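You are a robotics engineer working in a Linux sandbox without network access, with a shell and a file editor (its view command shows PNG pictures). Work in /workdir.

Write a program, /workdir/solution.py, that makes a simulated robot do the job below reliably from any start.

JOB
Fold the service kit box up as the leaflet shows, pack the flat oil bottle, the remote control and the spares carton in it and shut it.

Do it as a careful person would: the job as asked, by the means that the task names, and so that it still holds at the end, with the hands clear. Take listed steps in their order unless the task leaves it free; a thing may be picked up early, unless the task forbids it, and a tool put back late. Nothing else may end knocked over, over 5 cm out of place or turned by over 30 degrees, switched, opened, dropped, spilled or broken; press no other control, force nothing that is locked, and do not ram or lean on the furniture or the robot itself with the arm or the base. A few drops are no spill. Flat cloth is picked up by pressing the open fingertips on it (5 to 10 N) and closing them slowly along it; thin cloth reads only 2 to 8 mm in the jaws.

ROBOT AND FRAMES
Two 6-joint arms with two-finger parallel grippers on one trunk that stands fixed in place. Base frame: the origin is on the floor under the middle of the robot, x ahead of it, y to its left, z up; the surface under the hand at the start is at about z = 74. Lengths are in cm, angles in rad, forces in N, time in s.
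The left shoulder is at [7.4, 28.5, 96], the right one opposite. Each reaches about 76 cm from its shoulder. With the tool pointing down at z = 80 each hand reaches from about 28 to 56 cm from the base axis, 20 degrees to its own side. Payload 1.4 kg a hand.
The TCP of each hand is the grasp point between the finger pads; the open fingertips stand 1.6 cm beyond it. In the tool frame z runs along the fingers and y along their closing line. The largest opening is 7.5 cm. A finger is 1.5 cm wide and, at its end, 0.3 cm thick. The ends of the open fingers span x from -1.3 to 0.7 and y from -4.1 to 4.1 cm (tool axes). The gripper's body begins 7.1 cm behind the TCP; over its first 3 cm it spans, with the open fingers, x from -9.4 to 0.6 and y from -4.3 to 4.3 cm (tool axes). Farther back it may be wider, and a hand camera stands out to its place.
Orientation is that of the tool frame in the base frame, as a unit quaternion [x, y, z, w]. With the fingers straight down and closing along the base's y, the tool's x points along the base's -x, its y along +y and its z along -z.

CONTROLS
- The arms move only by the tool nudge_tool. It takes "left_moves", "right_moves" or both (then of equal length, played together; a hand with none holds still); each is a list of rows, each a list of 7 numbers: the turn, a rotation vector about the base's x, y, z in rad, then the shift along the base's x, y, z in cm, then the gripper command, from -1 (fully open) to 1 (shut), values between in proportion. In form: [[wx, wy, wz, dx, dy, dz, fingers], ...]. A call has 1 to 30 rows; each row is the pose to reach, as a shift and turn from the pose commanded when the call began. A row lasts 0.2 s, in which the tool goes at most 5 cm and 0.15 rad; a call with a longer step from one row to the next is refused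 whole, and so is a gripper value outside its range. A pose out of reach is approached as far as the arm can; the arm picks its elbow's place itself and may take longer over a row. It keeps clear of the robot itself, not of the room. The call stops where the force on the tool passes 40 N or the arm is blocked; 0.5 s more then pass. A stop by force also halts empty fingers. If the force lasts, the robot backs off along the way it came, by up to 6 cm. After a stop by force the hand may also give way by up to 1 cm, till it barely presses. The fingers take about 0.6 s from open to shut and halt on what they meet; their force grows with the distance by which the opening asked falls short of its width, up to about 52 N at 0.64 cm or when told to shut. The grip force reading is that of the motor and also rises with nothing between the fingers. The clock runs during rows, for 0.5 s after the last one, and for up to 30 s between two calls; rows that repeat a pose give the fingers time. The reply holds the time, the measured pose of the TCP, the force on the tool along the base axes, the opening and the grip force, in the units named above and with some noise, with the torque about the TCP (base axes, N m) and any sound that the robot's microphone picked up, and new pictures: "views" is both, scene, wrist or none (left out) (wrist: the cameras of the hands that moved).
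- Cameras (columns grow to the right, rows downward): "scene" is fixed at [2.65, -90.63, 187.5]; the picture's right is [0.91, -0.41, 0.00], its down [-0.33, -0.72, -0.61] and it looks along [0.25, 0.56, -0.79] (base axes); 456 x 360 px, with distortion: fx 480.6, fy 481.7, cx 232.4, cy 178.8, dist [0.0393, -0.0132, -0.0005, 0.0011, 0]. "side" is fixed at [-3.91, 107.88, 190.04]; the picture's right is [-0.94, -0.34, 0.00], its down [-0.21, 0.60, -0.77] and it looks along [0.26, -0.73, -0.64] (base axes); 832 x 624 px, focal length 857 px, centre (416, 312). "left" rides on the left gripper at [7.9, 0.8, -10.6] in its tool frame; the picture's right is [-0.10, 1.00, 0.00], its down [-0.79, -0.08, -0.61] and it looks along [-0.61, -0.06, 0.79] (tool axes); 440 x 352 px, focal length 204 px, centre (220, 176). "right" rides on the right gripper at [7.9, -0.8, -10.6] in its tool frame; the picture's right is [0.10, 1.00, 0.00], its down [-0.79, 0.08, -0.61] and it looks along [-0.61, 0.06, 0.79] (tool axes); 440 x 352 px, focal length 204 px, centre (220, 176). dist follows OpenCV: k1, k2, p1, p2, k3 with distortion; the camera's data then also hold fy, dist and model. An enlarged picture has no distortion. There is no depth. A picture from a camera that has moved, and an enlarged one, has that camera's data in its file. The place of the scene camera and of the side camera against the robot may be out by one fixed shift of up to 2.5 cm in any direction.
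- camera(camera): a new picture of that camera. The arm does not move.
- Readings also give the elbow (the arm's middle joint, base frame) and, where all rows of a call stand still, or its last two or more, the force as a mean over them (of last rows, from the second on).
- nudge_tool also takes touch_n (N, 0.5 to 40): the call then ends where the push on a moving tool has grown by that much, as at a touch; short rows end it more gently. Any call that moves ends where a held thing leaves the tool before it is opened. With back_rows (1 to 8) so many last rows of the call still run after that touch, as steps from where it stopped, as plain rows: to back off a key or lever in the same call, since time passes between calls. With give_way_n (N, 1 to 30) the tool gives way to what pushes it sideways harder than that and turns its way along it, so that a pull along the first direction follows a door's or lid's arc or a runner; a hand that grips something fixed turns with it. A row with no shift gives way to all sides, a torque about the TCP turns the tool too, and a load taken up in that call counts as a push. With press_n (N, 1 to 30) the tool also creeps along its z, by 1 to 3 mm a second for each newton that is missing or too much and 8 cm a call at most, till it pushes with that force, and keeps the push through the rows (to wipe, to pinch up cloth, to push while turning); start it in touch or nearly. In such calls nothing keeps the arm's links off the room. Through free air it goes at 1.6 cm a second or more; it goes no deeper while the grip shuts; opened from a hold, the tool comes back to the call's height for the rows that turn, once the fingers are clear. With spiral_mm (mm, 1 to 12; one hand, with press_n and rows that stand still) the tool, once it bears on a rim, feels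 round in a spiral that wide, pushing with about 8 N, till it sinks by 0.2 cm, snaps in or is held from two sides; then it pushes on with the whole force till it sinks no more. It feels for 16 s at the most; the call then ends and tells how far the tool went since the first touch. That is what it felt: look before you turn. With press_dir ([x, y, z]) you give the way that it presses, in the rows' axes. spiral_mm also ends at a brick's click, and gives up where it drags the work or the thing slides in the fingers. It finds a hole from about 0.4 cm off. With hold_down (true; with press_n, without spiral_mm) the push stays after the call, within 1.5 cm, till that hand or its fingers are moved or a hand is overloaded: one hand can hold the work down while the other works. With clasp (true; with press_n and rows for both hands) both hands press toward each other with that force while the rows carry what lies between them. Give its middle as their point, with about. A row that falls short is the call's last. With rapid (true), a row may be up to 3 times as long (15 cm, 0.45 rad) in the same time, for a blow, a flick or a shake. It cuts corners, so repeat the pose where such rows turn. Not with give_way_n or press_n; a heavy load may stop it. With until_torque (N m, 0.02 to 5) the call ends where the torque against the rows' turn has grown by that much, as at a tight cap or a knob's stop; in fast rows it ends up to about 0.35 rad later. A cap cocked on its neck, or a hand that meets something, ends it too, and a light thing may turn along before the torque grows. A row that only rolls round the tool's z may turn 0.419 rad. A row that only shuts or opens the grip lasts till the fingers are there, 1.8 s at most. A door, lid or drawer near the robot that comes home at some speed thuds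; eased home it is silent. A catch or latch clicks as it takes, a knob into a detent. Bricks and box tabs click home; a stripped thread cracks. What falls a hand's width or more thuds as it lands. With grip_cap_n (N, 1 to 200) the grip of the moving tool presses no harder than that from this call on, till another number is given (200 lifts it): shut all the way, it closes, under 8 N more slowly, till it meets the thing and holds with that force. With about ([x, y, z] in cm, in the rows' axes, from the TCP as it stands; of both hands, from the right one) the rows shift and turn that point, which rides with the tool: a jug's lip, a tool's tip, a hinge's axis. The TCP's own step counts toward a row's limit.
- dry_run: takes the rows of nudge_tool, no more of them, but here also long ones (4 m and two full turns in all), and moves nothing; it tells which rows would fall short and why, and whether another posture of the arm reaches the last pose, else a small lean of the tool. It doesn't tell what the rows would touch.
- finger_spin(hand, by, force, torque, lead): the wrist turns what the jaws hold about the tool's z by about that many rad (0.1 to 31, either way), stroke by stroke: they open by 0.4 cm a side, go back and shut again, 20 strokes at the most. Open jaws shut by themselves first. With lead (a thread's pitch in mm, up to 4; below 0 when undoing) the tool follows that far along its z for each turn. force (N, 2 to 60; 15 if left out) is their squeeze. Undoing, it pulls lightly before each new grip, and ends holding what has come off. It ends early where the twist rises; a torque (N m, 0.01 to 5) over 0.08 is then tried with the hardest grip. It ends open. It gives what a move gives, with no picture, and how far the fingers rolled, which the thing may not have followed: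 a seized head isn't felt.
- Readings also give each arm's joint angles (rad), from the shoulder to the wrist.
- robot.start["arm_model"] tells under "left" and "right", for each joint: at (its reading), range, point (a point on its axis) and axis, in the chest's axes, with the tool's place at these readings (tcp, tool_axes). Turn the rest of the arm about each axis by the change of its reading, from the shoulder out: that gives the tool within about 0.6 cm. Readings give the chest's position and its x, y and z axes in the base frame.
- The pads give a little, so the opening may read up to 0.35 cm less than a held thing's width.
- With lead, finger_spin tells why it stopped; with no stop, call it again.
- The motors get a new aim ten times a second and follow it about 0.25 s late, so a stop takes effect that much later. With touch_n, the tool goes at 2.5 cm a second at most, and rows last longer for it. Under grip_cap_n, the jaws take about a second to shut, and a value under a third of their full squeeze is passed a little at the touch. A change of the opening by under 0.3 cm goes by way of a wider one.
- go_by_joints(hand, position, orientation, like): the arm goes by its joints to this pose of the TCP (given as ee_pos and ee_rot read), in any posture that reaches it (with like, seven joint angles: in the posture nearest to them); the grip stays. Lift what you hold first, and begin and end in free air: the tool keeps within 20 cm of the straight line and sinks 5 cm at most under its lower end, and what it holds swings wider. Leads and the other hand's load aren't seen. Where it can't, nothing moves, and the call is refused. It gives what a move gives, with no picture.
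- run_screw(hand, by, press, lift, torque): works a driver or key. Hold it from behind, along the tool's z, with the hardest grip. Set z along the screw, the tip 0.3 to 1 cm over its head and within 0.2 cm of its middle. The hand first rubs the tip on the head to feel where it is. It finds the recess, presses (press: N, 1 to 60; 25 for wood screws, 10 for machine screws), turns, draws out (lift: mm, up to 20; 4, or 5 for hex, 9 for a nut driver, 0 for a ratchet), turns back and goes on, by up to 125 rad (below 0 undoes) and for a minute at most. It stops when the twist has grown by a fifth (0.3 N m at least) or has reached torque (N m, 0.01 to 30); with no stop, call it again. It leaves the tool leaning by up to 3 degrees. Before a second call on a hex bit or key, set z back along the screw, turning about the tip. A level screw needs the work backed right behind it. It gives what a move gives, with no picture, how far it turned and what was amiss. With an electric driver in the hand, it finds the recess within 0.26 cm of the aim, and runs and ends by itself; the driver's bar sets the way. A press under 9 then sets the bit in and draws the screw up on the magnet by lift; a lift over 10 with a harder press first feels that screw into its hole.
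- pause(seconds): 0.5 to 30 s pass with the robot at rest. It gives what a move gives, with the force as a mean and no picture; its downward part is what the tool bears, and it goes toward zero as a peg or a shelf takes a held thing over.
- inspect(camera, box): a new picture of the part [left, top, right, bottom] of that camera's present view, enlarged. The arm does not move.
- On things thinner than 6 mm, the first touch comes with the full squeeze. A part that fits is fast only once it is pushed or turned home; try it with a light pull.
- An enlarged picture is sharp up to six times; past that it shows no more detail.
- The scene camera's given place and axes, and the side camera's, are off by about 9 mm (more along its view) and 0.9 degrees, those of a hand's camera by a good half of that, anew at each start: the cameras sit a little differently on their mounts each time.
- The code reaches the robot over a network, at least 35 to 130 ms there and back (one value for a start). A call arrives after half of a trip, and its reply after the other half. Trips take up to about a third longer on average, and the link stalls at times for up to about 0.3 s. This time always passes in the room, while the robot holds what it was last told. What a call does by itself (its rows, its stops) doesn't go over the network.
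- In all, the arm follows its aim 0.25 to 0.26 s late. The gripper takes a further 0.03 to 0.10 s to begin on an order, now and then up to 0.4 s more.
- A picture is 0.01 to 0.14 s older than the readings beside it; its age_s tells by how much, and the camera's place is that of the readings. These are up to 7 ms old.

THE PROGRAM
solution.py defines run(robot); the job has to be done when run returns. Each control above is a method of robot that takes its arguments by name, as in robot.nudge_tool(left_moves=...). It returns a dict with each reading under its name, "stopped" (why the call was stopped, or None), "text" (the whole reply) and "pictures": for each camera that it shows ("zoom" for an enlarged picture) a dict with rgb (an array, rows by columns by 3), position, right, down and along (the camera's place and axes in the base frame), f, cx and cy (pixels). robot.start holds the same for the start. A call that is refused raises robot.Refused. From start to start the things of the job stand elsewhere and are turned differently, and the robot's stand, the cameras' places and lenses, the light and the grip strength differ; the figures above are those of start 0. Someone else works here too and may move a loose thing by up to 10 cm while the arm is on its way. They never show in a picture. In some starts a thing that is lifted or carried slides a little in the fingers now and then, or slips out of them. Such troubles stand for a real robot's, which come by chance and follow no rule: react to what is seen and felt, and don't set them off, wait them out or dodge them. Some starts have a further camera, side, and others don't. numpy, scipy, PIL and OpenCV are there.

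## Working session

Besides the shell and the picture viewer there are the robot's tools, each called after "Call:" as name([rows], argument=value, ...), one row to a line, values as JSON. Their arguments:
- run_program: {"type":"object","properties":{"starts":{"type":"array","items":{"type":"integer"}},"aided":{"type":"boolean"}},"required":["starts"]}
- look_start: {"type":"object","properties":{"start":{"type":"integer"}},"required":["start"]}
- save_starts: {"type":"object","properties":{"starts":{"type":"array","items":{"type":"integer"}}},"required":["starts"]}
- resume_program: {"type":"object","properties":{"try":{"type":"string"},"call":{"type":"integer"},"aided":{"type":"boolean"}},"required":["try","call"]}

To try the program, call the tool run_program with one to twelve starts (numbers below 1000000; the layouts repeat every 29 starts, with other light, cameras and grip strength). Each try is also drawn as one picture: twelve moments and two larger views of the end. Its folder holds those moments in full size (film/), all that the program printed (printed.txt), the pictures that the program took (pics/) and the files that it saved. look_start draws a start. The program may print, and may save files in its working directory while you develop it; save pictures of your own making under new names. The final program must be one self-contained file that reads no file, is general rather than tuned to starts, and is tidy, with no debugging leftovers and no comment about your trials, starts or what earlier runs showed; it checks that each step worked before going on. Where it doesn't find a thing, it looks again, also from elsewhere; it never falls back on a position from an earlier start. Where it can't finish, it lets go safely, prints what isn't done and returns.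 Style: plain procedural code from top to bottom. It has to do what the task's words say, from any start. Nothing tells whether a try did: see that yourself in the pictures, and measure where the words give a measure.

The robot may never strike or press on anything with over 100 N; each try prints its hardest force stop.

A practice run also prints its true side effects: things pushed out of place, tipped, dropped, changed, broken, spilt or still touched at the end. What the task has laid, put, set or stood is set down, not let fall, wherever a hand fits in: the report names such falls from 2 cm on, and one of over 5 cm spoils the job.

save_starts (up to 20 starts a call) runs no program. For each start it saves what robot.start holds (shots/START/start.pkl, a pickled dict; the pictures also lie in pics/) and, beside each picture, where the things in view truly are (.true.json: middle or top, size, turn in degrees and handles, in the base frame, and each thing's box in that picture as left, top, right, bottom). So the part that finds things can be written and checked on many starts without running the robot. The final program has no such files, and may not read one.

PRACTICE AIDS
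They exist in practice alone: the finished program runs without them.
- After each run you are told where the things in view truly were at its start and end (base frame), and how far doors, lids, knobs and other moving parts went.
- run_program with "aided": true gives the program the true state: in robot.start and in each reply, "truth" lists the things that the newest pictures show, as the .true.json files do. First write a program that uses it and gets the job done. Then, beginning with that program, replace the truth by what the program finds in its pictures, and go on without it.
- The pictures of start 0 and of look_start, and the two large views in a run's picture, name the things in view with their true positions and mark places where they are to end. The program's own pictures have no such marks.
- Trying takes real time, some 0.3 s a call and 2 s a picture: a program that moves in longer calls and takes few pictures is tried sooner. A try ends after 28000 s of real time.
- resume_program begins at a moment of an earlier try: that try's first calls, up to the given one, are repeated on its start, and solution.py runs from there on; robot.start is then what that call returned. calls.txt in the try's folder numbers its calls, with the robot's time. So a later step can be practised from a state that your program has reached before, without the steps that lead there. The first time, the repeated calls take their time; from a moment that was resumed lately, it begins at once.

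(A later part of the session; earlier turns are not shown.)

```bash
cd /workdir && wc -l dev/*.py solution.py && cat dev/p1_arm.py
```

```text
   108 dev/base.py
    12 dev/build.py
    59 dev/cal1.py
    45 dev/cal2.py
   104 dev/d0.py
    17 dev/e1.py
    36 dev/e10.py
    23 dev/e11.py
    40 dev/e12.py
    30 dev/e13.py
    25 dev/e14.py
    15 dev/e15.py
     7 dev/e16.py
    36 dev/e17.py
    11 dev/e18.py
    23 dev/e19.py
    22 dev/e2.py
     6 dev/e20.py
    14 dev/e21.py
     6 dev/e22.py
    10 dev/e23.py
     5 dev/e24.py
    12 dev/e25.py
    11 dev/e26.py
    12 dev/e27.py
     6 dev/e28.py
    15 dev/e29.py
    23 dev/e3.py
    12 dev/e30.py
    10 dev/e31.py
     6 dev/e32.py
    26 dev/e33.py
     7 dev/e34.py
    10 dev/e35.py
    26 dev/e4.py
    20 dev/e5.py
    30 dev/e6.py
    25 dev/e7.py
    16 dev/e8.py
    14 dev/e9.py
    19 dev/fr1.py
    35 dev/kin.py
    10 dev/lay.py
    12 dev/lg.py
    33 dev/map1.py
    27 dev/mock.py
    13 dev/mont.py
    39 dev/outl.py
   243 dev/p1_arm.py
   233 dev/p2_see.py
   261 dev/p3_setup.py
   276 dev/p4_fold.py
   146 dev/p5_pack.py
    12 dev/prof.py
    26 dev/rect.py
    23 dev/sc.py
    38 dev/sc2.py
    19 dev/sc3.py
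    16 dev/t_cal.py
    11 dev/tips.py
    30 dev/top.py
  1275 solution.py
  3732 total
"""Fold the service kit box, pack it and shut it."""
import itertools

import cv2
import numpy as np
from scipy.ndimage import map_coordinates
from scipy.spatial.distance import cdist
from scipy.spatial.transform import Rotation

HANDS = ('left', 'right')
OTHER = {'left': 'right', 'right': 'left'}
X, Y, Z = np.eye(3)
DEG = np.pi / 180

# Everything the program has learnt so far in this run.
S = {}


class Trouble(Exception):
    """A step that could not be finished."""


# ---------------------------------------------------------------- geometry

def vec(*v):
    return np.array(v, float)


def unit(v):
    return np.asarray(v, float) / np.linalg.norm(v)


def turn(axis, angle=1.0):
    """Rotation matrix of the rotation vector axis * angle."""
    return cv2.Rodrigues(np.asarray(axis, float) * angle)[0]


def rotvec(R):
    return Rotation.from_matrix(R).as_rotvec()


def cross(a, b):
    """Cross product of two vectors, or of two lists of them."""
    return a[..., [1, 2, 0]] * b[..., [2, 0, 1]] - a[..., [2, 0, 1]] * b[..., [1, 2, 0]]


def tool_axes(along, closing):
    """Tool orientation from the way the fingers point and their closing line."""
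    z = unit(along)
    y = unit(closing - z * np.dot(closing, z))
    return np.column_stack([cross(y, z), y, z])


# ---------------------------------------------------------------- the arms

SHOULDER = {'left': vec(6, 30, 96), 'right': vec(6, -30, 96)}
UPPER, FORE, CRANK, WRIST = 26.4, 25.22, 0.2402, 7.4
HAND = vec(4.45, 0, 16.63)
LOW = vec(-2.58, -1.53, 0.04, -1.53, 0.04, -2.05)
HIGH = vec(2.58, 2.05, 3.05, 1.53, 3.10, 2.05)
FRICTION = vec(4, 13, 9, 6, 6, 6) / 1000     # rad by which a joint trails its command
BACKLASH = 0.0022                            # rad by which a link trails its motor
SAG = vec(0, 0.5, 2, 3, 2, 0) / 1000           # rad per N m between motor and link
STIFF = vec(80, 80, 80, 10, 10, 10)          # N m per rad
TIP = 1.6
OPEN = 7.5


def chain(hand, q):
    """TCP, tool axes, and a point and the axis of each joint."""
    R1 = turn(Z, q[0])
    p2 = SHOULDER[hand] + 2 * R1[:, 0]
    lean = lambda a: R1[:, 0] * np.sin(a) + Z * np.cos(a)
    p3 = p2 + UPPER * lean(q[1])
    p4 = p3 + FORE * lean(q[1] + q[2] - CRANK)
    R4 = R1 @ turn(Y, q[1] + q[2] + q[3])
    p5 = p4 + WRIST * R4[:, 2]
    R = R4 @ turn(X, q[4] - np.pi / 2) @ turn(Z, q[5])
    return (p5 + R @ HAND, R, np.array([SHOULDER[hand], p2, p3, p4, p5, p5]),
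            np.array([Z, R1[:, 1], R1[:, 1], R1[:, 1], R4[:, 0], R[:, 2]]))


def solve_arm(hand, p, R):
    """Joint angles for a tool pose, and the room left to the limits (below 0: out of reach)."""
    w = p - R @ HAND - SHOULDER[hand]
    q1 = np.arctan2(w[1], w[0])
    L = turn(Z, -q1) @ R
    pitch = np.arctan2(L[0, 2], L[2, 2]) % (2 * np.pi)
    M = turn(Y, -pitch) @ L
    r, z = np.hypot(w[0], w[1]) - 2 - WRIST * np.sin(pitch), w[2] - WRIST * np.cos(pitch)
    c = (r * r + z * z - UPPER ** 2 - FORE ** 2) / (2 * UPPER * FORE)
    bend = np.arccos(np.clip(c, -1, 1))
    q2 = np.arctan2(r, z) - np.arctan2(FORE * np.sin(bend), UPPER + FORE * np.cos(bend))
    q = vec(q1, q2, bend + CRANK, pitch - q2 - bend - CRANK,
            np.arctan2(-M[1, 2], M[2, 2]) + np.pi / 2, np.arctan2(-M[0, 1], M[0, 0]))
    return q, min((q - LOW).min(), (HIGH - q).min(), 2 * (0.98 - c))


def read_joints(hand, reply):
    """The six joint readings, both arms in the right arm's senses of turn."""
    q = np.array(reply[hand + '_joint angles'], float)[[0, 1, 3, 4, 5, 6]]
    return q if hand == 'right' else q * vec(-1, 1, 1, 1, -1, -1) + vec(0, 0, 0, 0, np.pi, 0)


def torques(hand, q, goal):
    """Joint torques (N m) of a goal's force, which acts e cm from between the fingertips along their line."""
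    p, R, at, axes = chain(hand, q)
    return (cross(p + R @ vec(0, goal['e'], TIP) - at, goal['f']) * axes).sum(1) / 100


def weight_torques(hand, q):
    p, R, at, axes = chain(hand, q)
    links = [(1, (at[1] + at[2]) / 2, 14.4), (2, (at[2] + at[3]) / 2, 9.6), (3, (at[3] + at[4]) / 2, 4.6),
             (4, at[4], 3.9), (5, at[4] + 6.5 * R[:, 2], 6.9)]
    return sum((cross(c - at, -n * Z) * axes).sum(1) * (np.arange(6) <= j) for j, c, n in links) / 100


def link_shift(hand, q, sense, goal):
    """How far the links stand from their motors' readings, apart from the fixed offsets."""
    return SAG * (weight_torques(hand, q) - torques(hand, q, goal)) - BACKLASH * sense


def link_angles(hand):
    """Present joint readings with sag and backlash, but without the fixed offsets."""
    q = read_joints(hand, S['reply'])
    return q + link_shift(hand, q, S['sense'][hand], S['goal'][hand])


def hand_pose(hand):
    """Best knowledge of where the point between the fingertips is, and of the tool's axes."""
    p, R = chain(hand, link_angles(hand) + S['est'][hand][:6])[:2]
    return p + TIP * R[:, 2], R


def call(name, **args):
    reply = getattr(S['robot'], name)(**args)
    if 'left_joint angles' in reply:
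        S['reply'] = reply
    return reply


def start_arms(robot):
    S.update(robot=robot, reply=robot.start, cmd={}, goal={}, sense={}, trim={}, want={})
    for hand in HANDS:
        S['sense'][hand], S['trim'][hand] = np.zeros(6), np.zeros(6)
        S['goal'][hand] = {'f': np.zeros(3), 'w': OPEN, 'e': 0.0}
        resume_from_readings(hand)


def resume_from_readings(hand):
    reply = S['reply']
    S['cmd'][hand] = vec(*reply[hand + '_ee_pos']), Rotation.from_quat(reply[hand + '_ee_rot']).as_matrix()
    S['want'][hand] = read_joints(hand, reply)
    S['trim'][hand] = np.zeros(6)
    S['goal'][hand]['f'] = np.zeros(3)
    S['goal'][hand]['p'], S['goal'][hand]['R'] = hand_pose(hand)


def motor_angles(hand, goal, sense):
    """Joint readings at which the fingertips are truly at the goal."""
    q, room = solve_arm(hand, goal['p'] - TIP * goal['R'][:, 2], goal['R'])
    q = q - S['est'][hand][:6]
    return q - link_shift(hand, q, sense, goal), room


def blend(a, b, share):
    out = {k: a[k] + share * (b[k] - a[k]) for k in 'pfwe'}
    out['R'] = turn(rotvec(b['R'] @ a['R'].T), share) @ a['R']
    return out


def move(step=2.0, still=1, views=None, **args):
    """Lead one or both hands through goals: dicts of the fingertips' place p, the tool's axes R,
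    the opening w and the force f to push with. What a goal leaves out stays as it was."""
    ways = {h: args.pop(h) for h in HANDS if h in args}
    ways = {h: w if isinstance(w, list) else [w] for h, w in ways.items()}
    goals = {h: [S['goal'][h]] for h in ways}
    for i in range(max(map(len, ways.values()))):
        legs = {h: (goals[h][-1], {**goals[h][-1], **(w[i] if i < len(w) else {})}) for h, w in ways.items()}
        n = max(max(np.linalg.norm(b['p'] - a['p']) / step, np.linalg.norm(rotvec(b['R'] @ a['R'].T)) / 0.11,
                    np.linalg.norm(b['f'] - a['f']) / 4, abs(b['w'] - a['w']) / 2.5) for a, b in legs.values())
        n = max(1, int(np.ceil(n - 1e-6)))
        for h, (a, b) in legs.items():
            goals[h] += [blend(a, b, (k + 1) / n) for k in range(n)]
    rows = {h: [] for h in ways}
    for h in ways:
        sense, before = S['sense'][h], motor_angles(h, goals[h][0], 0)[0]
        for goal in goals[h][1:] + goals[h][-1:] * still:
            q, room = motor_angles(h, goal, 0)
            if room < -0.02:
                raise Trouble('the %s hand cannot reach %s' % (h, np.round(goal['p'], 1)))
            sense, before = np.clip(sense + (q - before) / 0.003, -1, 1), q
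            q = q + BACKLASH * sense
            aim = q + FRICTION * sense + torques(h, q, goal) / STIFF + S['trim'][h]
            rows[h].append((goal, sense, q, chain(h, np.clip(aim, LOW + vec(0, 0, 0.3, 0, 0, 0), HIGH))[:2]))
    return play(rows, views, args)


def play(rows, views, args):
    """Send the rows in calls of 30, with rows put in where a step would be too long."""
    last = {h: S['cmd'][h] for h in rows}
    fine = {h: [] for h in rows}
    for row in zip(*rows.values()):
        row = dict(zip(rows, row))
        steps = {h: (r[3][0] - last[h][0], rotvec(r[3][1] @ last[h][1].T)) for h, r in row.items()}
        n = 1 + int(max(max(np.linalg.norm(d) / 4.9, np.linalg.norm(w) / 0.147) for d, w in steps.values()))
        for h, (d, w) in steps.items():
            fine[h] += [row[h][:3] + ((last[h][0] + d * k / n, turn(w, k / n) @ last[h][1]),) for k in range(1, n + 1)]
            last[h] = row[h][3]
    total = len(next(iter(fine.values())))
    for first in range(0, total, 30):
        more = {'views': views} if views and first + 30 >= total else {}
        for h in fine:
            p0, R0 = S['cmd'][h]
            part = fine[h][first:first + 30]
            more[h + '_moves'] = [[*rotvec(R @ R0.T).tolist(), *(p - p0).tolist(),
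                                   float(np.clip(1 - 2 * goal['w'] / OPEN, -1, 1))] for goal, _, _, (p, R) in part]
            S['goal'][h], S['sense'][h], S['want'][h], S['cmd'][h] = part[-1]
        reply = call('nudge_tool', **args, **more)
        if reply['stopped']:
            for h in fine:
                resume_from_readings(h)
            break
    return reply


def miss(hand):
    """From the goal to where the fingertips are."""
    return hand_pose(hand)[0] - S['goal'][hand]['p']


def settle(*hands, within=0.12, views=None):
    """In free air: correct the command until the fingertips are at their goal."""
    for _ in range(3):
        off = [h for h in hands if np.linalg.norm(miss(h)) > within]
        if not off:
            break
        for h in off:
            short = S['want'][h] - read_joints(h, S['reply'])
            sense = np.where(np.abs(short) > 0.002, np.sign(short), S['sense'][h])
            S['trim'][h] = np.clip(S['trim'][h] + 0.7 * short * (sense * S['sense'][h] > 0.5), -0.03, 0.03)
            S['sense'][h] = sense
        move(**{h: {} for h in off})
```

```bash
cd /workdir && cat dev/p2_see.py
```

```text
# ---------------------------------------------------------------- the box

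CARD = 0.3
# name: parent, a point of the crease, its axis, outline (cm, on the flat blank; y towards the lid)
PANELS = {
    'base': (None, None, None, [(-10.15, -8.15), (10.15, -8.15), (10.15, 8.15), (-10.15, 8.15)]),
    'front': ('base', (0, -8.15), -X, [(-10.35, -8.15), (-10.35, -12.97), (10.35, -12.97), (10.35, -8.15)]),
    'top': ('front', (0, -12.97), -X, [(-9.9, -12.97), (-9.9, -13.66), (9.9, -13.66), (9.9, -12.97)]),
    'inner': ('top', (0, -13.66), -X, [(-9.9, -13.66), (-9.7, -18.3), (-7.4, -18.3), (-7.25, -18.6), (-4.1, -18.6),
                                       (-3.95, -18.3), (3.95, -18.3), (4.1, -18.6), (7.25, -18.6), (7.4, -18.3),
                                       (9.7, -18.3), (9.9, -13.66)]),
    'back': ('base', (0, 8.15), X, [(10.2, 8.15), (10.2, 12.95), (-10.2, 12.95), (-10.2, 8.15)]),
    'lid': ('back', (0, 12.95), X, [(9.75, 12.95), (9.75, 28.27), (-9.75, 28.27), (-9.75, 12.95)]),
    'flap': ('lid', (0, 28.27), X, [(9.2, 28.27), (8.05, 32.19), (-8.05, 32.19), (-9.2, 28.27)]),
}
for side, sign in (('+', 1), ('-', -1)):
    for name, parent, point, axis, outline in (
            ('side', 'base', (10.15, 0), -sign * Y, [(10.15, -7.85), (14.97, -7.85), (14.97, 7.85), (10.15, 7.85)]),
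            ('ear', 'side' + side, (0, -7.82), -X,
             [(10.55, -7.82), (10.55, -13.8), (13.85, -13.8), (14.85, -12.1), (14.85, -7.82)]),
            ('rear', 'side' + side, (0, 7.82), X,
             [(14.85, 7.82), (14.85, 11.6), (13.85, 13.35), (10.55, 13.35), (10.55, 7.82)]),
            ('wing', 'lid', (9.7, 0), -sign * Y,
             [(9.7, 13.5), (10.8, 13.7), (12, 14.8), (13, 16.4), (13.75, 18), (13.75, 26), (9.7, 27.6)])):
        PANELS[name + side] = (parent, (sign * point[0], point[1]), axis, [(sign * x, y) for x, y in outline[::sign]])
CREASES = list(PANELS)[1:]


def cut_edges():
    """Points on the cut edges of each panel, with the outward direction there."""
    outlines = {n: np.float32(p[3]) for n, p in PANELS.items()}
    found = []
    for name, outline in outlines.items():
        for a, b in zip(outline, np.roll(outline, -1, 0)):
            length = np.linalg.norm(b - a)
            out = vec(b[1] - a[1], a[0] - b[0]) / length
            for share in np.linspace(0.12, 0.88, int(length * 1.6)) if length > 1.5 else []:
                p = a + share * (b - a)
                if all(cv2.pointPolygonTest(o, tuple(p + 0.6 * out), False) < 0 for o in outlines.values()):
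                    found.append((list(PANELS).index(name), *p, 0, *out, 0))
    found = np.array(found)
    return found[:, 0].astype(int), found[:, 1:4], found[:, 4:]


EDGE_PANEL, EDGE_POINT, EDGE_OUT = cut_edges()


def box_frame(est=None):
    """Middle of the base's underside, and the box's axes."""
    box = (est or S['est'])['box']
    return vec(box[0], box[1], (est or S['est'])['table'][0]), turn(Z, box[2])


def on_box(x, y, z=0.0):
    origin, axes = box_frame()
    return origin + axes @ vec(x, y, z)


def box_dir(x, y, z=0.0):
    return box_frame()[1] @ vec(x, y, z)


def panel_frames(est):
    """For each panel the rotation and shift from the flat blank to the base frame."""
    origin, axes = box_frame(est)
    frames = {'base': (axes, origin + Z * CARD / 2)}
    for name in CREASES:
        parent, point, axis, _ = PANELS[name]
        R, t = frames[parent]
        fold = turn(axis, est[name][0])
        frames[name] = R @ fold, t + R @ (vec(*point, 0) - fold @ vec(*point, 0))
    return frames


# ---------------------------------------------------------------- seeing

FINGERTIP = vec(0.47, 3.9, 1.57)
# How far each unknown may be out before any picture is taken.
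ARM_DOUBT = vec(0.012, 0.02, 0.025, 0.04, 0.04, 0.04, 0.5, 0.25, 0.5, 0.007, 0.007, 0.005)
PLAY = vec(1, 1.5, 2, 2.5, 2, 2.5) / 1000


def picture_axes(pic):
    return np.column_stack([pic['right'], pic['down'], pic['along']])


def take_view(camera, pic):
    """A picture with what is needed to place its camera."""
    view = {'camera': camera, 'rgb': pic['rgb'], 'f': vec(pic['f'], pic.get('fy', pic['f'])),
            'centre': vec(pic['cx'], pic['cy']) - 0.5, 'at': vec(*pic['position']), 'axes': picture_axes(pic)}
    if pic.get('dist') is not None and np.any(pic['dist']):
        K = np.array([[view['f'][0], 0, view['centre'][0]], [0, view['f'][1], view['centre'][1]], [0, 0, 1]])
        view['rgb'] = cv2.undistort(np.ascontiguousarray(pic['rgb']), K, np.array(pic['dist'], float))
    if camera in HANDS:
        view['q'] = link_angles(camera)
        view['opening'] = S['reply'][camera + '_grip_width']
    return view


def look(camera):
    return take_view(camera, call('camera', camera=camera)['pictures'][camera])


def mount(hand, est):
    at, axes = S['mount'][hand]
    return at + est[hand][6:9], turn(est[hand][9:]) @ axes


def camera_pose(view, est, play=0):
    camera = view['camera']
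    if camera not in HANDS:
        return view['at'] + est[camera][:3], turn(est[camera][3:]) @ view['axes']
    p, R = chain(camera, view['q'] + est[camera][:6] + play)[:2]
    at, axes = mount(camera, est)
    return p + R @ at, R @ axes


def project(view, pose, points):
    local = (points - pose[0]) @ pose[1]
    return view['f'] * local[..., :2] / np.maximum(local[..., 2:], 0.5) + view['centre']


def sample(image, pixels, **args):
    return map_coordinates(image, [pixels[..., 1], pixels[..., 0]], order=1, **args)


def start_estimates(start):
    S['est'] = {'box': np.zeros(3), 'table': vec(74), 'scene': np.zeros(6), 'side': np.zeros(6),
                'left': np.zeros(12), 'right': np.zeros(12), **{name: np.zeros(1) for name in CREASES}}
    S['mount'] = {}
    for hand in HANDS:
        R = Rotation.from_quat(start[hand + '_ee_rot']).as_matrix()
        pic = start['pictures'][hand]
        S['mount'][hand] = R.T @ (vec(*pic['position']) - start[hand + '_ee_pos']), R.T @ picture_axes(pic)


def edge_points(est):
    """The cut edges' points on the card's inner face, a step outward and a step along, in the base frame."""
    frames = list(panel_frames(est).values())
    R, t = np.array([f[0] for f in frames])[EDGE_PANEL], np.array([f[1] for f in frames])[EDGE_PANEL]
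    place = lambda v: np.einsum('nij,nj->ni', R, v)
    return place(EDGE_POINT + Z * CARD / 2) + t, place(EDGE_OUT), place(cross(Z, EDGE_OUT))


def match_edges(view, est, play, reach):
    """For each edge point, the place nearby where card gives way to something else."""
    if 'warm' not in view:
        rgb = view['rgb'].astype(np.float32)
        view['warm'] = cv2.GaussianBlur(rgb[..., 0] - rgb[..., 2], (0, 0), 0.6)
        grey = rgb.mean(2)
        dark = (grey < 0.55 * np.median(grey[view['warm'] >= np.percentile(view['warm'], 90)])).astype(np.uint8)
        view['hidden'] = cv2.dilate(cv2.erode(dark, None, iterations=3), None, iterations=6).astype(np.float32)
    pose = camera_pose(view, est, play)
    points, out, along = edge_points(est)
    at = project(view, pose, points)
    d = project(view, pose, points + 0.1 * along) - at
    normal = np.c_[-d[:, 1], d[:, 0]] / (np.linalg.norm(d, axis=1)[:, None] + 1e-9)
    normal *= np.sign(((project(view, pose, points + 0.1 * out) - at) * normal).sum(1))[:, None]
    line = at[:, None] + normal[:, None] * np.arange(-reach - 1, reach + 1.01, 0.25)[:, None]
    warm = sample(view['warm'], line, mode='nearest')
    drop = (warm[:, :-8] - warm[:, 8:]) * (sample(view['hidden'], line, cval=1)[:, 4:-4] < 0.01)
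    best, strength = drop.argmax(1), drop.max(1)
    good = (strength > max(0.35 * np.percentile(strength, 92), 6)) & (best > 0) & (best < drop.shape[1] - 1)
    return np.flatnonzero(good), line[good, best[good] + 4], normal[good]


def adjust(views, doubt, reaches, prior=None, extra=None, play_doubt=PLAY):
    """Fit the unknowns named in doubt (name: standard deviations) to the edges seen in the views.
    Returns the new estimates, and for each view the number of edge points that agree."""
    prior = prior or S['est']
    names = list(doubt)
    scale = np.concatenate([doubt[n] for n in names] + [play_doubt] * len(views))
    cuts = np.cumsum([len(doubt[n]) for n in names])

    def unpack(x):
        parts = np.split(x * scale, cuts)
        return {**S['est'], **{n: prior[n] + d for n, d in zip(names, parts)}}, parts[-1].reshape(-1, 6)

    def errors(x, only=None):
        est, play = unpack(x)
        points = edge_points(est)[0]
        out = [((project(v, camera_pose(v, est, play[i]), points[m[0]]) - m[1]) * m[2]).sum(1)
               if only in (None, i) else now[i] for i, (v, m) in enumerate(zip(views, matches))]
        return out + [extra(est) if extra else np.zeros(0)]

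    x = np.concatenate([S['est'][n] - prior[n] for n in names] + [np.zeros(6 * len(views))]) / scale
    for reach in reaches:
        est, play = unpack(x)
        matches = [match_edges(v, est, play[i], reach) for i, v in enumerate(views)]
        now = errors(x)
        e = np.concatenate(now)
        J = np.column_stack([np.concatenate(errors(x + 1e-3 * d, (k - cuts[-1]) // 6 if k >= cuts[-1] else None)) - e
                             for k, d in enumerate(np.eye(len(x)))]) / 1e-3
        noise, edge, dx = max(0.5, reach / 5), np.arange(len(e)) < len(e) - len(now[-1]), np.zeros(len(x))
        for _ in range(6):
            weight = np.where(edge, 0.2 / (noise ** 2 + (e + J @ dx) ** 2), 1)
            dx = -np.linalg.solve(J.T @ (J * weight[:, None]) + np.eye(len(x)), J.T @ (weight * e) + x)
        x = x + dx
    return unpack(x)[0], [int((np.abs(e) < 1).sum()) for e in errors(x)[:-1]]


def find_fingertips(hand, views):
    """Pixels of the two open fingertips, from pictures with different things behind them."""
    grey = np.median([v['rgb'].astype(np.float32).mean(2) for v in views], 0)
    at, axes = S['mount'][hand]
    found = []
    for sign in (-1, 1):
        u, v = np.int32(project(views[0], (at, axes), FINGERTIP * vec(1, sign, 1)))
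        patch = cv2.resize(grey[v - 16:v + 24, u - 20:u + 20], None, fx=5, fy=5, interpolation=cv2.INTER_CUBIC)
        dark = (patch < (np.percentile(patch[-40:], 15) + np.median(patch[:60])) / 2).astype(np.uint8)
        labels = cv2.connectedComponents(cv2.morphologyEx(dark, cv2.MORPH_OPEN, np.ones((7, 7))))[1]
        rows, cols = np.nonzero(labels == np.bincount(labels[-1][labels[-1] > 0], minlength=2).argmax())
        top = rows.min()
        found.append(vec(u - 20 + (cols[rows < top + 8].mean() - 2) / 5, v - 16 + (top - 2.5) / 5))
    return np.array(found)


def calibrate(views):
    """Joint offsets, camera mounts and the blank's place from pictures of the flat blank."""
    start = dict(S['est'])
    tips = {h: find_fingertips(h, [v for v in views if v['camera'] == h]) for h in HANDS}
    lens = {v['camera']: v for v in views}

    def tip_errors(est):
        both = np.array([FINGERTIP * vec(1, -1, 1), FINGERTIP])
        return np.concatenate([(project(lens[h], mount(h, est), both) - tips[h]).ravel() / 0.4 for h in HANDS])

    doubt = {'box': vec(2, 2, 0.05), 'table': vec(0.3), 'left': ARM_DOUBT, 'right': ARM_DOUBT}
    S['est'], agree = adjust(views, doubt, (28, 22, 16, 12, 8, 5, 3, 2), start, tip_errors)
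    S['tips'] = tips
    return agree
```

```bash
cd /workdir && cat dev/p3_setup.py
```

```text
# ---------------------------------------------------------------- getting about

def by_joints(hand, goal, via=5, start=None):
    """Goals along the joint-space line from the present goal."""
    start = start or S['goal'][hand]
    ends = [solve_arm(hand, g['p'] - TIP * g['R'][:, 2], g['R'])[0] for g in (start, {**start, **goal})]
    way = []
    for share in np.linspace(0, 1, via + 1)[1:]:
        p, R = chain(hand, ends[0] + share * (ends[1] - ends[0]))[:2]
        way.append({**goal, 'p': p + TIP * R[:, 2], 'R': R})
    return way


def outward(hand, p):
    """Level direction from the shoulder to a point."""
    return unit((p - SHOULDER[hand]) * vec(1, 1, 0))


def natural(hand, p, lean=0.0, roll=0.0, swing=0.0):
    """Fingers down at p, leaning away from the shoulder and to its left, rolled about their axis."""
    out = outward(hand, p)
    left = cross(Z, out)
    return turn(left, -lean) @ turn(out, swing) @ tool_axes(-Z, left) @ turn(Z, roll)


def rest(hand):
    p = SHOULDER[hand] + vec(24, 2 if hand == 'left' else -2, -2)
    return {'p': p, 'R': natural(hand, p), 'f': np.zeros(3)}


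def room(hand, goal):
    return solve_arm(hand, goal['p'] - TIP * goal['R'][:, 2], goal['R'])[1]


def viewpoint(hand, target, roll, swing, height):
    """A goal from which the hand's camera has the target a little above the fingertips in its picture."""
    best = None
    for lean in np.arange(-0.3, 0.71, 0.1):
        p = target + height * Z
        for _ in range(3):
            R = natural(hand, p, lean, roll, swing)
            eye, sight = R @ vec(7.9, 0, -12.2), R @ vec(-0.45, 0, 0.89)
            p = target + sight * (height + eye[2]) / sight[2] - eye
        goal = {'p': p, 'R': R, 'w': OPEN}
        score = min(room(hand, goal), 0.2) * 5 - abs(lean) * 0.3
        if best is None or score > best[0]:
            best = score, goal
    return best[1]


def survey():
    """Both hands look at the flat blank from several postures."""
    views = []
    for hand in HANDS:
        move(step=4, **{OTHER[hand]: by_joints(OTHER[hand], rest(OTHER[hand]))})
        for roll, swing, height, y in ((0, 0, 18, 7), (1.2, 0.25, 11, 2), (0.2, -0.35, 9, 10), (-1.2, -0.1, 14, 7), (-0.4, 0.35, 9, 0)):
            goal = viewpoint(hand, on_box(0, y), roll, swing, height)
            if room(hand, goal) > 0.03:
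                reply = move(step=4, views='wrist', **{hand: by_joints(hand, goal)})
                views.append(take_view(hand, reply['pictures'][hand]))
    agree = calibrate(views)
    for hand in HANDS:
        S['goal'][hand]['p'], S['goal'][hand]['R'] = hand_pose(hand)
    return agree


# Corners of the gripper's body and of the camera, and balls round them, from the fingertips in tool axes.
HULL = np.array([(x, y, z) for x in (-9.4, 0.6) for y in (-4.3, 4.3) for z in (-8.7, -14)]
                + [(x, y, z) for x in (6, 10) for y in (-3, 3) for z in (-11.5, -15)])
BODY = np.array([(-2, 2, -10.5, 3), (-2, -2, -10.5, 3), (-7, 2, -10.5, 3), (-7, -2, -10.5, 3), (-4.8, 0, -14, 5.8),
                 (3, 0, -13, 1.5), (8.3, 0, -12.7, 2.5)])
FINGER = np.array([(0, 0.1, -0.3, 0.5), (-0.3, 0.2, -1.5, 0.8), (-1.3, 0.2, -1.8, 0.6), (-0.3, 0.3, -3, 0.8), (-1.4, 0.3, -3, 0.7),
                   (-2.5, 0.3, -3.2, 0.7), (-0.6, 0.7, -5, 1.1), (-2.3, 0.7, -5, 1), (-3.9, 0.7, -5, 1), (-1, 1.2, -7, 1.5),
                   (-3.5, 1.2, -7, 1.5), (-5.7, 1.2, -7, 1.5), (-7.9, 1.2, -7.3, 1.4)])


def arm_balls(hand, goal, commanded=False):
    """Middles and radii of balls that hold the arm at a goal, or at the command that gives the goal's force."""
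    q = solve_arm(hand, goal['p'] - TIP * goal['R'][:, 2], goal['R'])[0]
    p, R, at, _ = chain(hand, q + torques(hand, q, goal) / STIFF if commanded else q)
    arm = [at[4]] + [at[3] + share * (at[2] - at[3]) for share in (0, 0.25, 0.5, 0.75, 1)]
    finger = FINGER + vec(0, goal['w'] / 2, 0, 0)
    tool = np.vstack([BODY, finger, finger * vec(1, -1, 1, 1)])
    return np.vstack([p + (tool[:, :3] + TIP * Z) @ R.T, arm]), np.r_[tool[:, 3], 6.8, [6] * 5]


def card_balls(*changes):
    """Small balls all over those parts of the card that stand up, now and with the given angles changed."""
    points = [np.full((1, 3), 999.0)]
    for change in ({},) + changes:
        for name, (R, t) in panel_frames({**S['est'], **{n: vec(a * DEG) for n, a in change.items()}}).items():
            low, high = np.min(PANELS[name][3], 0), np.max(PANELS[name][3], 0)
            grid = np.meshgrid(*[np.linspace(a, b, int(b - a) + 2) for a, b in zip(low, high)], [0])
            points.append(np.reshape(grid, (3, -1)).T @ R.T + t)
    points = np.vstack(points)
    points = points[points[:, 2] > S['est']['table'][0] + 1.5]
    return points, np.full(len(points), 0.3)


def gap(a, b):
    return (cdist(a[0], b[0]) - a[1][:, None] - b[1]).min()


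def swept(hand, goals):
    balls = [arm_balls(hand, goal) for goal in goals] + [arm_balls(hand, goal, True) for goal in goals if np.any(goal['f'])]
    return tuple(map(np.concatenate, zip(*balls)))


def margin(hand, goal):
    """Room to the joint limits, the bench and the robot's own stand; above 0 the goal can be used."""
    q, left = solve_arm(hand, goal['p'] - TIP * goal['R'][:, 2], goal['R'])
    if left < 0.03:
        return left - 0.03
    p, _, at, _ = chain(hand, q)
    if np.any(goal['f']):
        aim = q + torques(hand, q, goal) / STIFF
        left = min(left, (aim - LOW).min(), (HIGH - aim).min(), (12 - np.linalg.norm(chain(hand, aim)[0] - p)) / 10)
    hull = goal['p'] + HULL @ goal['R'].T
    points, radius = np.vstack([hull, at[3:5]]), np.r_[np.full(len(hull), 1.5), 5.5, 5.5]
    stand = np.maximum.reduce([points[:, 0] - 15, points[:, 2] - 89.3, np.abs(points[:, 1]) - 42]) - radius
    return min(left - 0.03, stand.min() / 20, (hull[:, 2].min() - S['est']['table'][0] - 1) / 20)


def ranked(hand, way, options, cost):
    """The options whose way(hand, *option) the hand can follow, as (merit, option, goals), best first."""
    found = []
    for option in itertools.product(*options):
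        goals, least = way(hand, *option), 0.2
        for goal in goals:
            least = min(least, margin(hand, goal))
            if least < 0:
                break
        else:
            found.append((least - cost(hand, *option), option, goals))
    return sorted(found, key=lambda f: -f[0])


def choose(way, options, cost, hands=HANDS):
    """The hand and the options that suit a way best."""
    found = [(f[0], hand, f[1]) for hand in hands for f in ranked(hand, way, options, cost)[:1]]
    if not found:
        raise Trouble('no hand can reach the work')
    return max(found)[1:]


def aim(tip, R, w=0.0, finger=0, f=(0, 0, 0)):
    """The goal that puts one fingertip (1 or -1; 0 for their middle) at tip."""
    return {'p': tip - finger * w / 2 * R[:, 1], 'R': R, 'w': w, 'e': finger * w / 2, 'f': vec(*f)}


def above(hand, goal, height):
    """A goal raised, and leant outward as far as the arm needs for that."""
    p = goal['p'] + height * Z
    tries = [{**goal, 'p': p, 'R': turn(cross(outward(hand, p), Z), lean) @ goal['R'], 'f': np.zeros(3)}
             for lean in np.arange(0, 0.5, 0.06)]
    return next((g for g in tries if room(hand, g) > 0.04), tries[0])


def choose_pair(way, options, cost, spots, force, *changes, shared=None):
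    """A hand and options for the work, and the goal with which the other hand holds the card down meanwhile.
    spots lists (price, point) where it may do so."""
    def holding(hand, spot, lean, roll, swing):
        return [aim(spots[spot][1], natural(hand, spots[spot][1], lean, roll, swing), f=-force * Z)]

    best, card = (-np.inf, None), card_balls(*changes)
    for hand in HANDS:
        works = ranked(hand, way, options, cost)[:40]
        holds = works and ranked(OTHER[hand], holding,
                                 (range(len(spots)), (-0.15, 0.05, 0.25, 0.45), np.arange(-1.6, 1.7, 0.8), (-0.25, 0, 0.25)),
                                 lambda hand, spot, lean, roll, swing: spots[spot][0] + 0.4 * (lean ** 2 + swing ** 2))
        holds = [(h[0], h[2][0], arm_balls(OTHER[hand], h[2][0])) for h in holds]
        holds = [h for h in holds if gap(h[2], card) > 1]
        for merit, option, goals in works:
            goals = goals[:shared]
            busy = swept(hand, goals + [above(hand, goals[0], 7), above(hand, goals[-1], 7)])
            for worth, hold, still in holds:
                if merit + worth <= best[0]:
                    break
                free = gap(busy, still)
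                if free > 0.5 and merit + worth + min(free - 3, 0) / 30 > best[0]:
                    best = merit + worth + min(free - 3, 0) / 30, (hand, option, hold)
    if best[1] is None:
        raise Trouble('the two hands cannot reach the work together')
    return best[1]


def joints_of(hand, goal):
    return solve_arm(hand, goal['p'] - TIP * goal['R'][:, 2], goal['R'])[0]


def route(hand, now, goal, other):
    """The best of a few ways through free air, and how clear it keeps of the other arm's balls."""
    a, b, home = joints_of(hand, now), joints_of(hand, goal), joints_of(hand, rest(hand))
    floor = min(now['p'][2], goal['p'][2]) - 1
    mix = lambda q, r, joints: np.where(np.isin(np.arange(6), joints), r, q)
    best = None
    for stops in ([], [mix(a, b, [5])], [mix(b, a, [5])], [mix(home, a, [5]), mix(home, b, [5])],
                  [mix(a, home, [1, 2, 3]), mix(b, home, [1, 2, 3])], [mix(a, home, [0]), mix(b, home, [0])]):
        way = []
        for q, r in zip([a] + stops, stops + [b]):
            for share in np.linspace(0, 1, 2 + int(np.abs((r - q) * vec(7, 7, 6, 4, 4, 3)).max()))[1:]:
                p, R = chain(hand, q + share * (r - q))[:2]
                way.append(above(hand, {**goal, 'p': p + TIP * R[:, 2], 'R': R}, max(floor - (p + TIP * R[:, 2])[2], 0)))
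        way[-1] = goal
        clear = gap(swept(hand, way), other) - 9 * (min(margin(hand, g) for g in way) < -0.03)
        if best is None or clear > best[0] + 0.1:
            best = clear, way
        if clear > 1.5:
            break
    return best


def travel(hand, goal):
    """Through free air to a goal, clear of the other arm."""
    now = {**S['goal'][hand], 'f': np.zeros(3)}
    goal = {**now, **goal}
    clear, way = route(hand, now, goal, arm_balls(OTHER[hand], S['goal'][OTHER[hand]]))
    if clear < 0: say('route', hand, clear)
    move(step=4.5, **{hand: way})
    if np.linalg.norm(miss(hand)) > 1.5:
        resume_from_readings(hand)
        move(**{hand: goal})


def withdraw(*hands):
    """The hands go back to their resting places together, keeping their rolls."""
    ways = {}
    for hand in hands or HANDS:
        p, R = chain(hand, np.r_[joints_of(hand, rest(hand))[:5], joints_of(hand, S['goal'][hand])[5]])[:2]
        if np.linalg.norm(p + TIP * R[:, 2] - S['goal'][hand]['p']) > 1:
            ways[hand] = by_joints(hand, {'p': p + TIP * R[:, 2], 'R': R, 'f': np.zeros(3)})
    if ways:
        move(step=4.5, **ways)


def fingertip(hand):
    """Where the fingertip that does the work is."""
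    p, R = hand_pose(hand)
    return p + S['goal'][hand]['e'] * R[:, 1]


def push(hand, goals, most=14, gain=0.6, **args):
    """Along the goals one by one, adding to their forces what the fingertip turns out to need."""
    more = np.zeros(3)
    for goal in goals:
        f = goal['f'] + more
        goal_now = {**goal, 'f': f * min(1, most / (np.linalg.norm(f) + 1e-9))}
        reply = move(step=0.7, **{hand: goal_now}, **args)
        if 'held thing' in (reply['stopped'] or ''):
            reply = move(step=0.7, **{hand: goal_now}, **args)
        if reply['stopped'] and 'held thing' not in reply['stopped']:
            raise Trouble('the %s hand was stopped while pushing' % hand)
        short = goal['p'] + goal['e'] * goal['R'][:, 1] - fingertip(hand)
        trace(hand)
        if np.linalg.norm(short) > 3.5:
            move(**{hand: {'f': np.zeros(3)}})
            raise Trouble('the %s hand lost its touch' % hand)
        lever = np.column_stack([torques(hand, S['want'][hand], {**goal, 'f': d}) for d in np.eye(3)])
        more = S['goal'][hand]['f'] - goal['f'] + gain * np.linalg.solve(100 * lever.T @ (lever / STIFF[:, None]), short)
```

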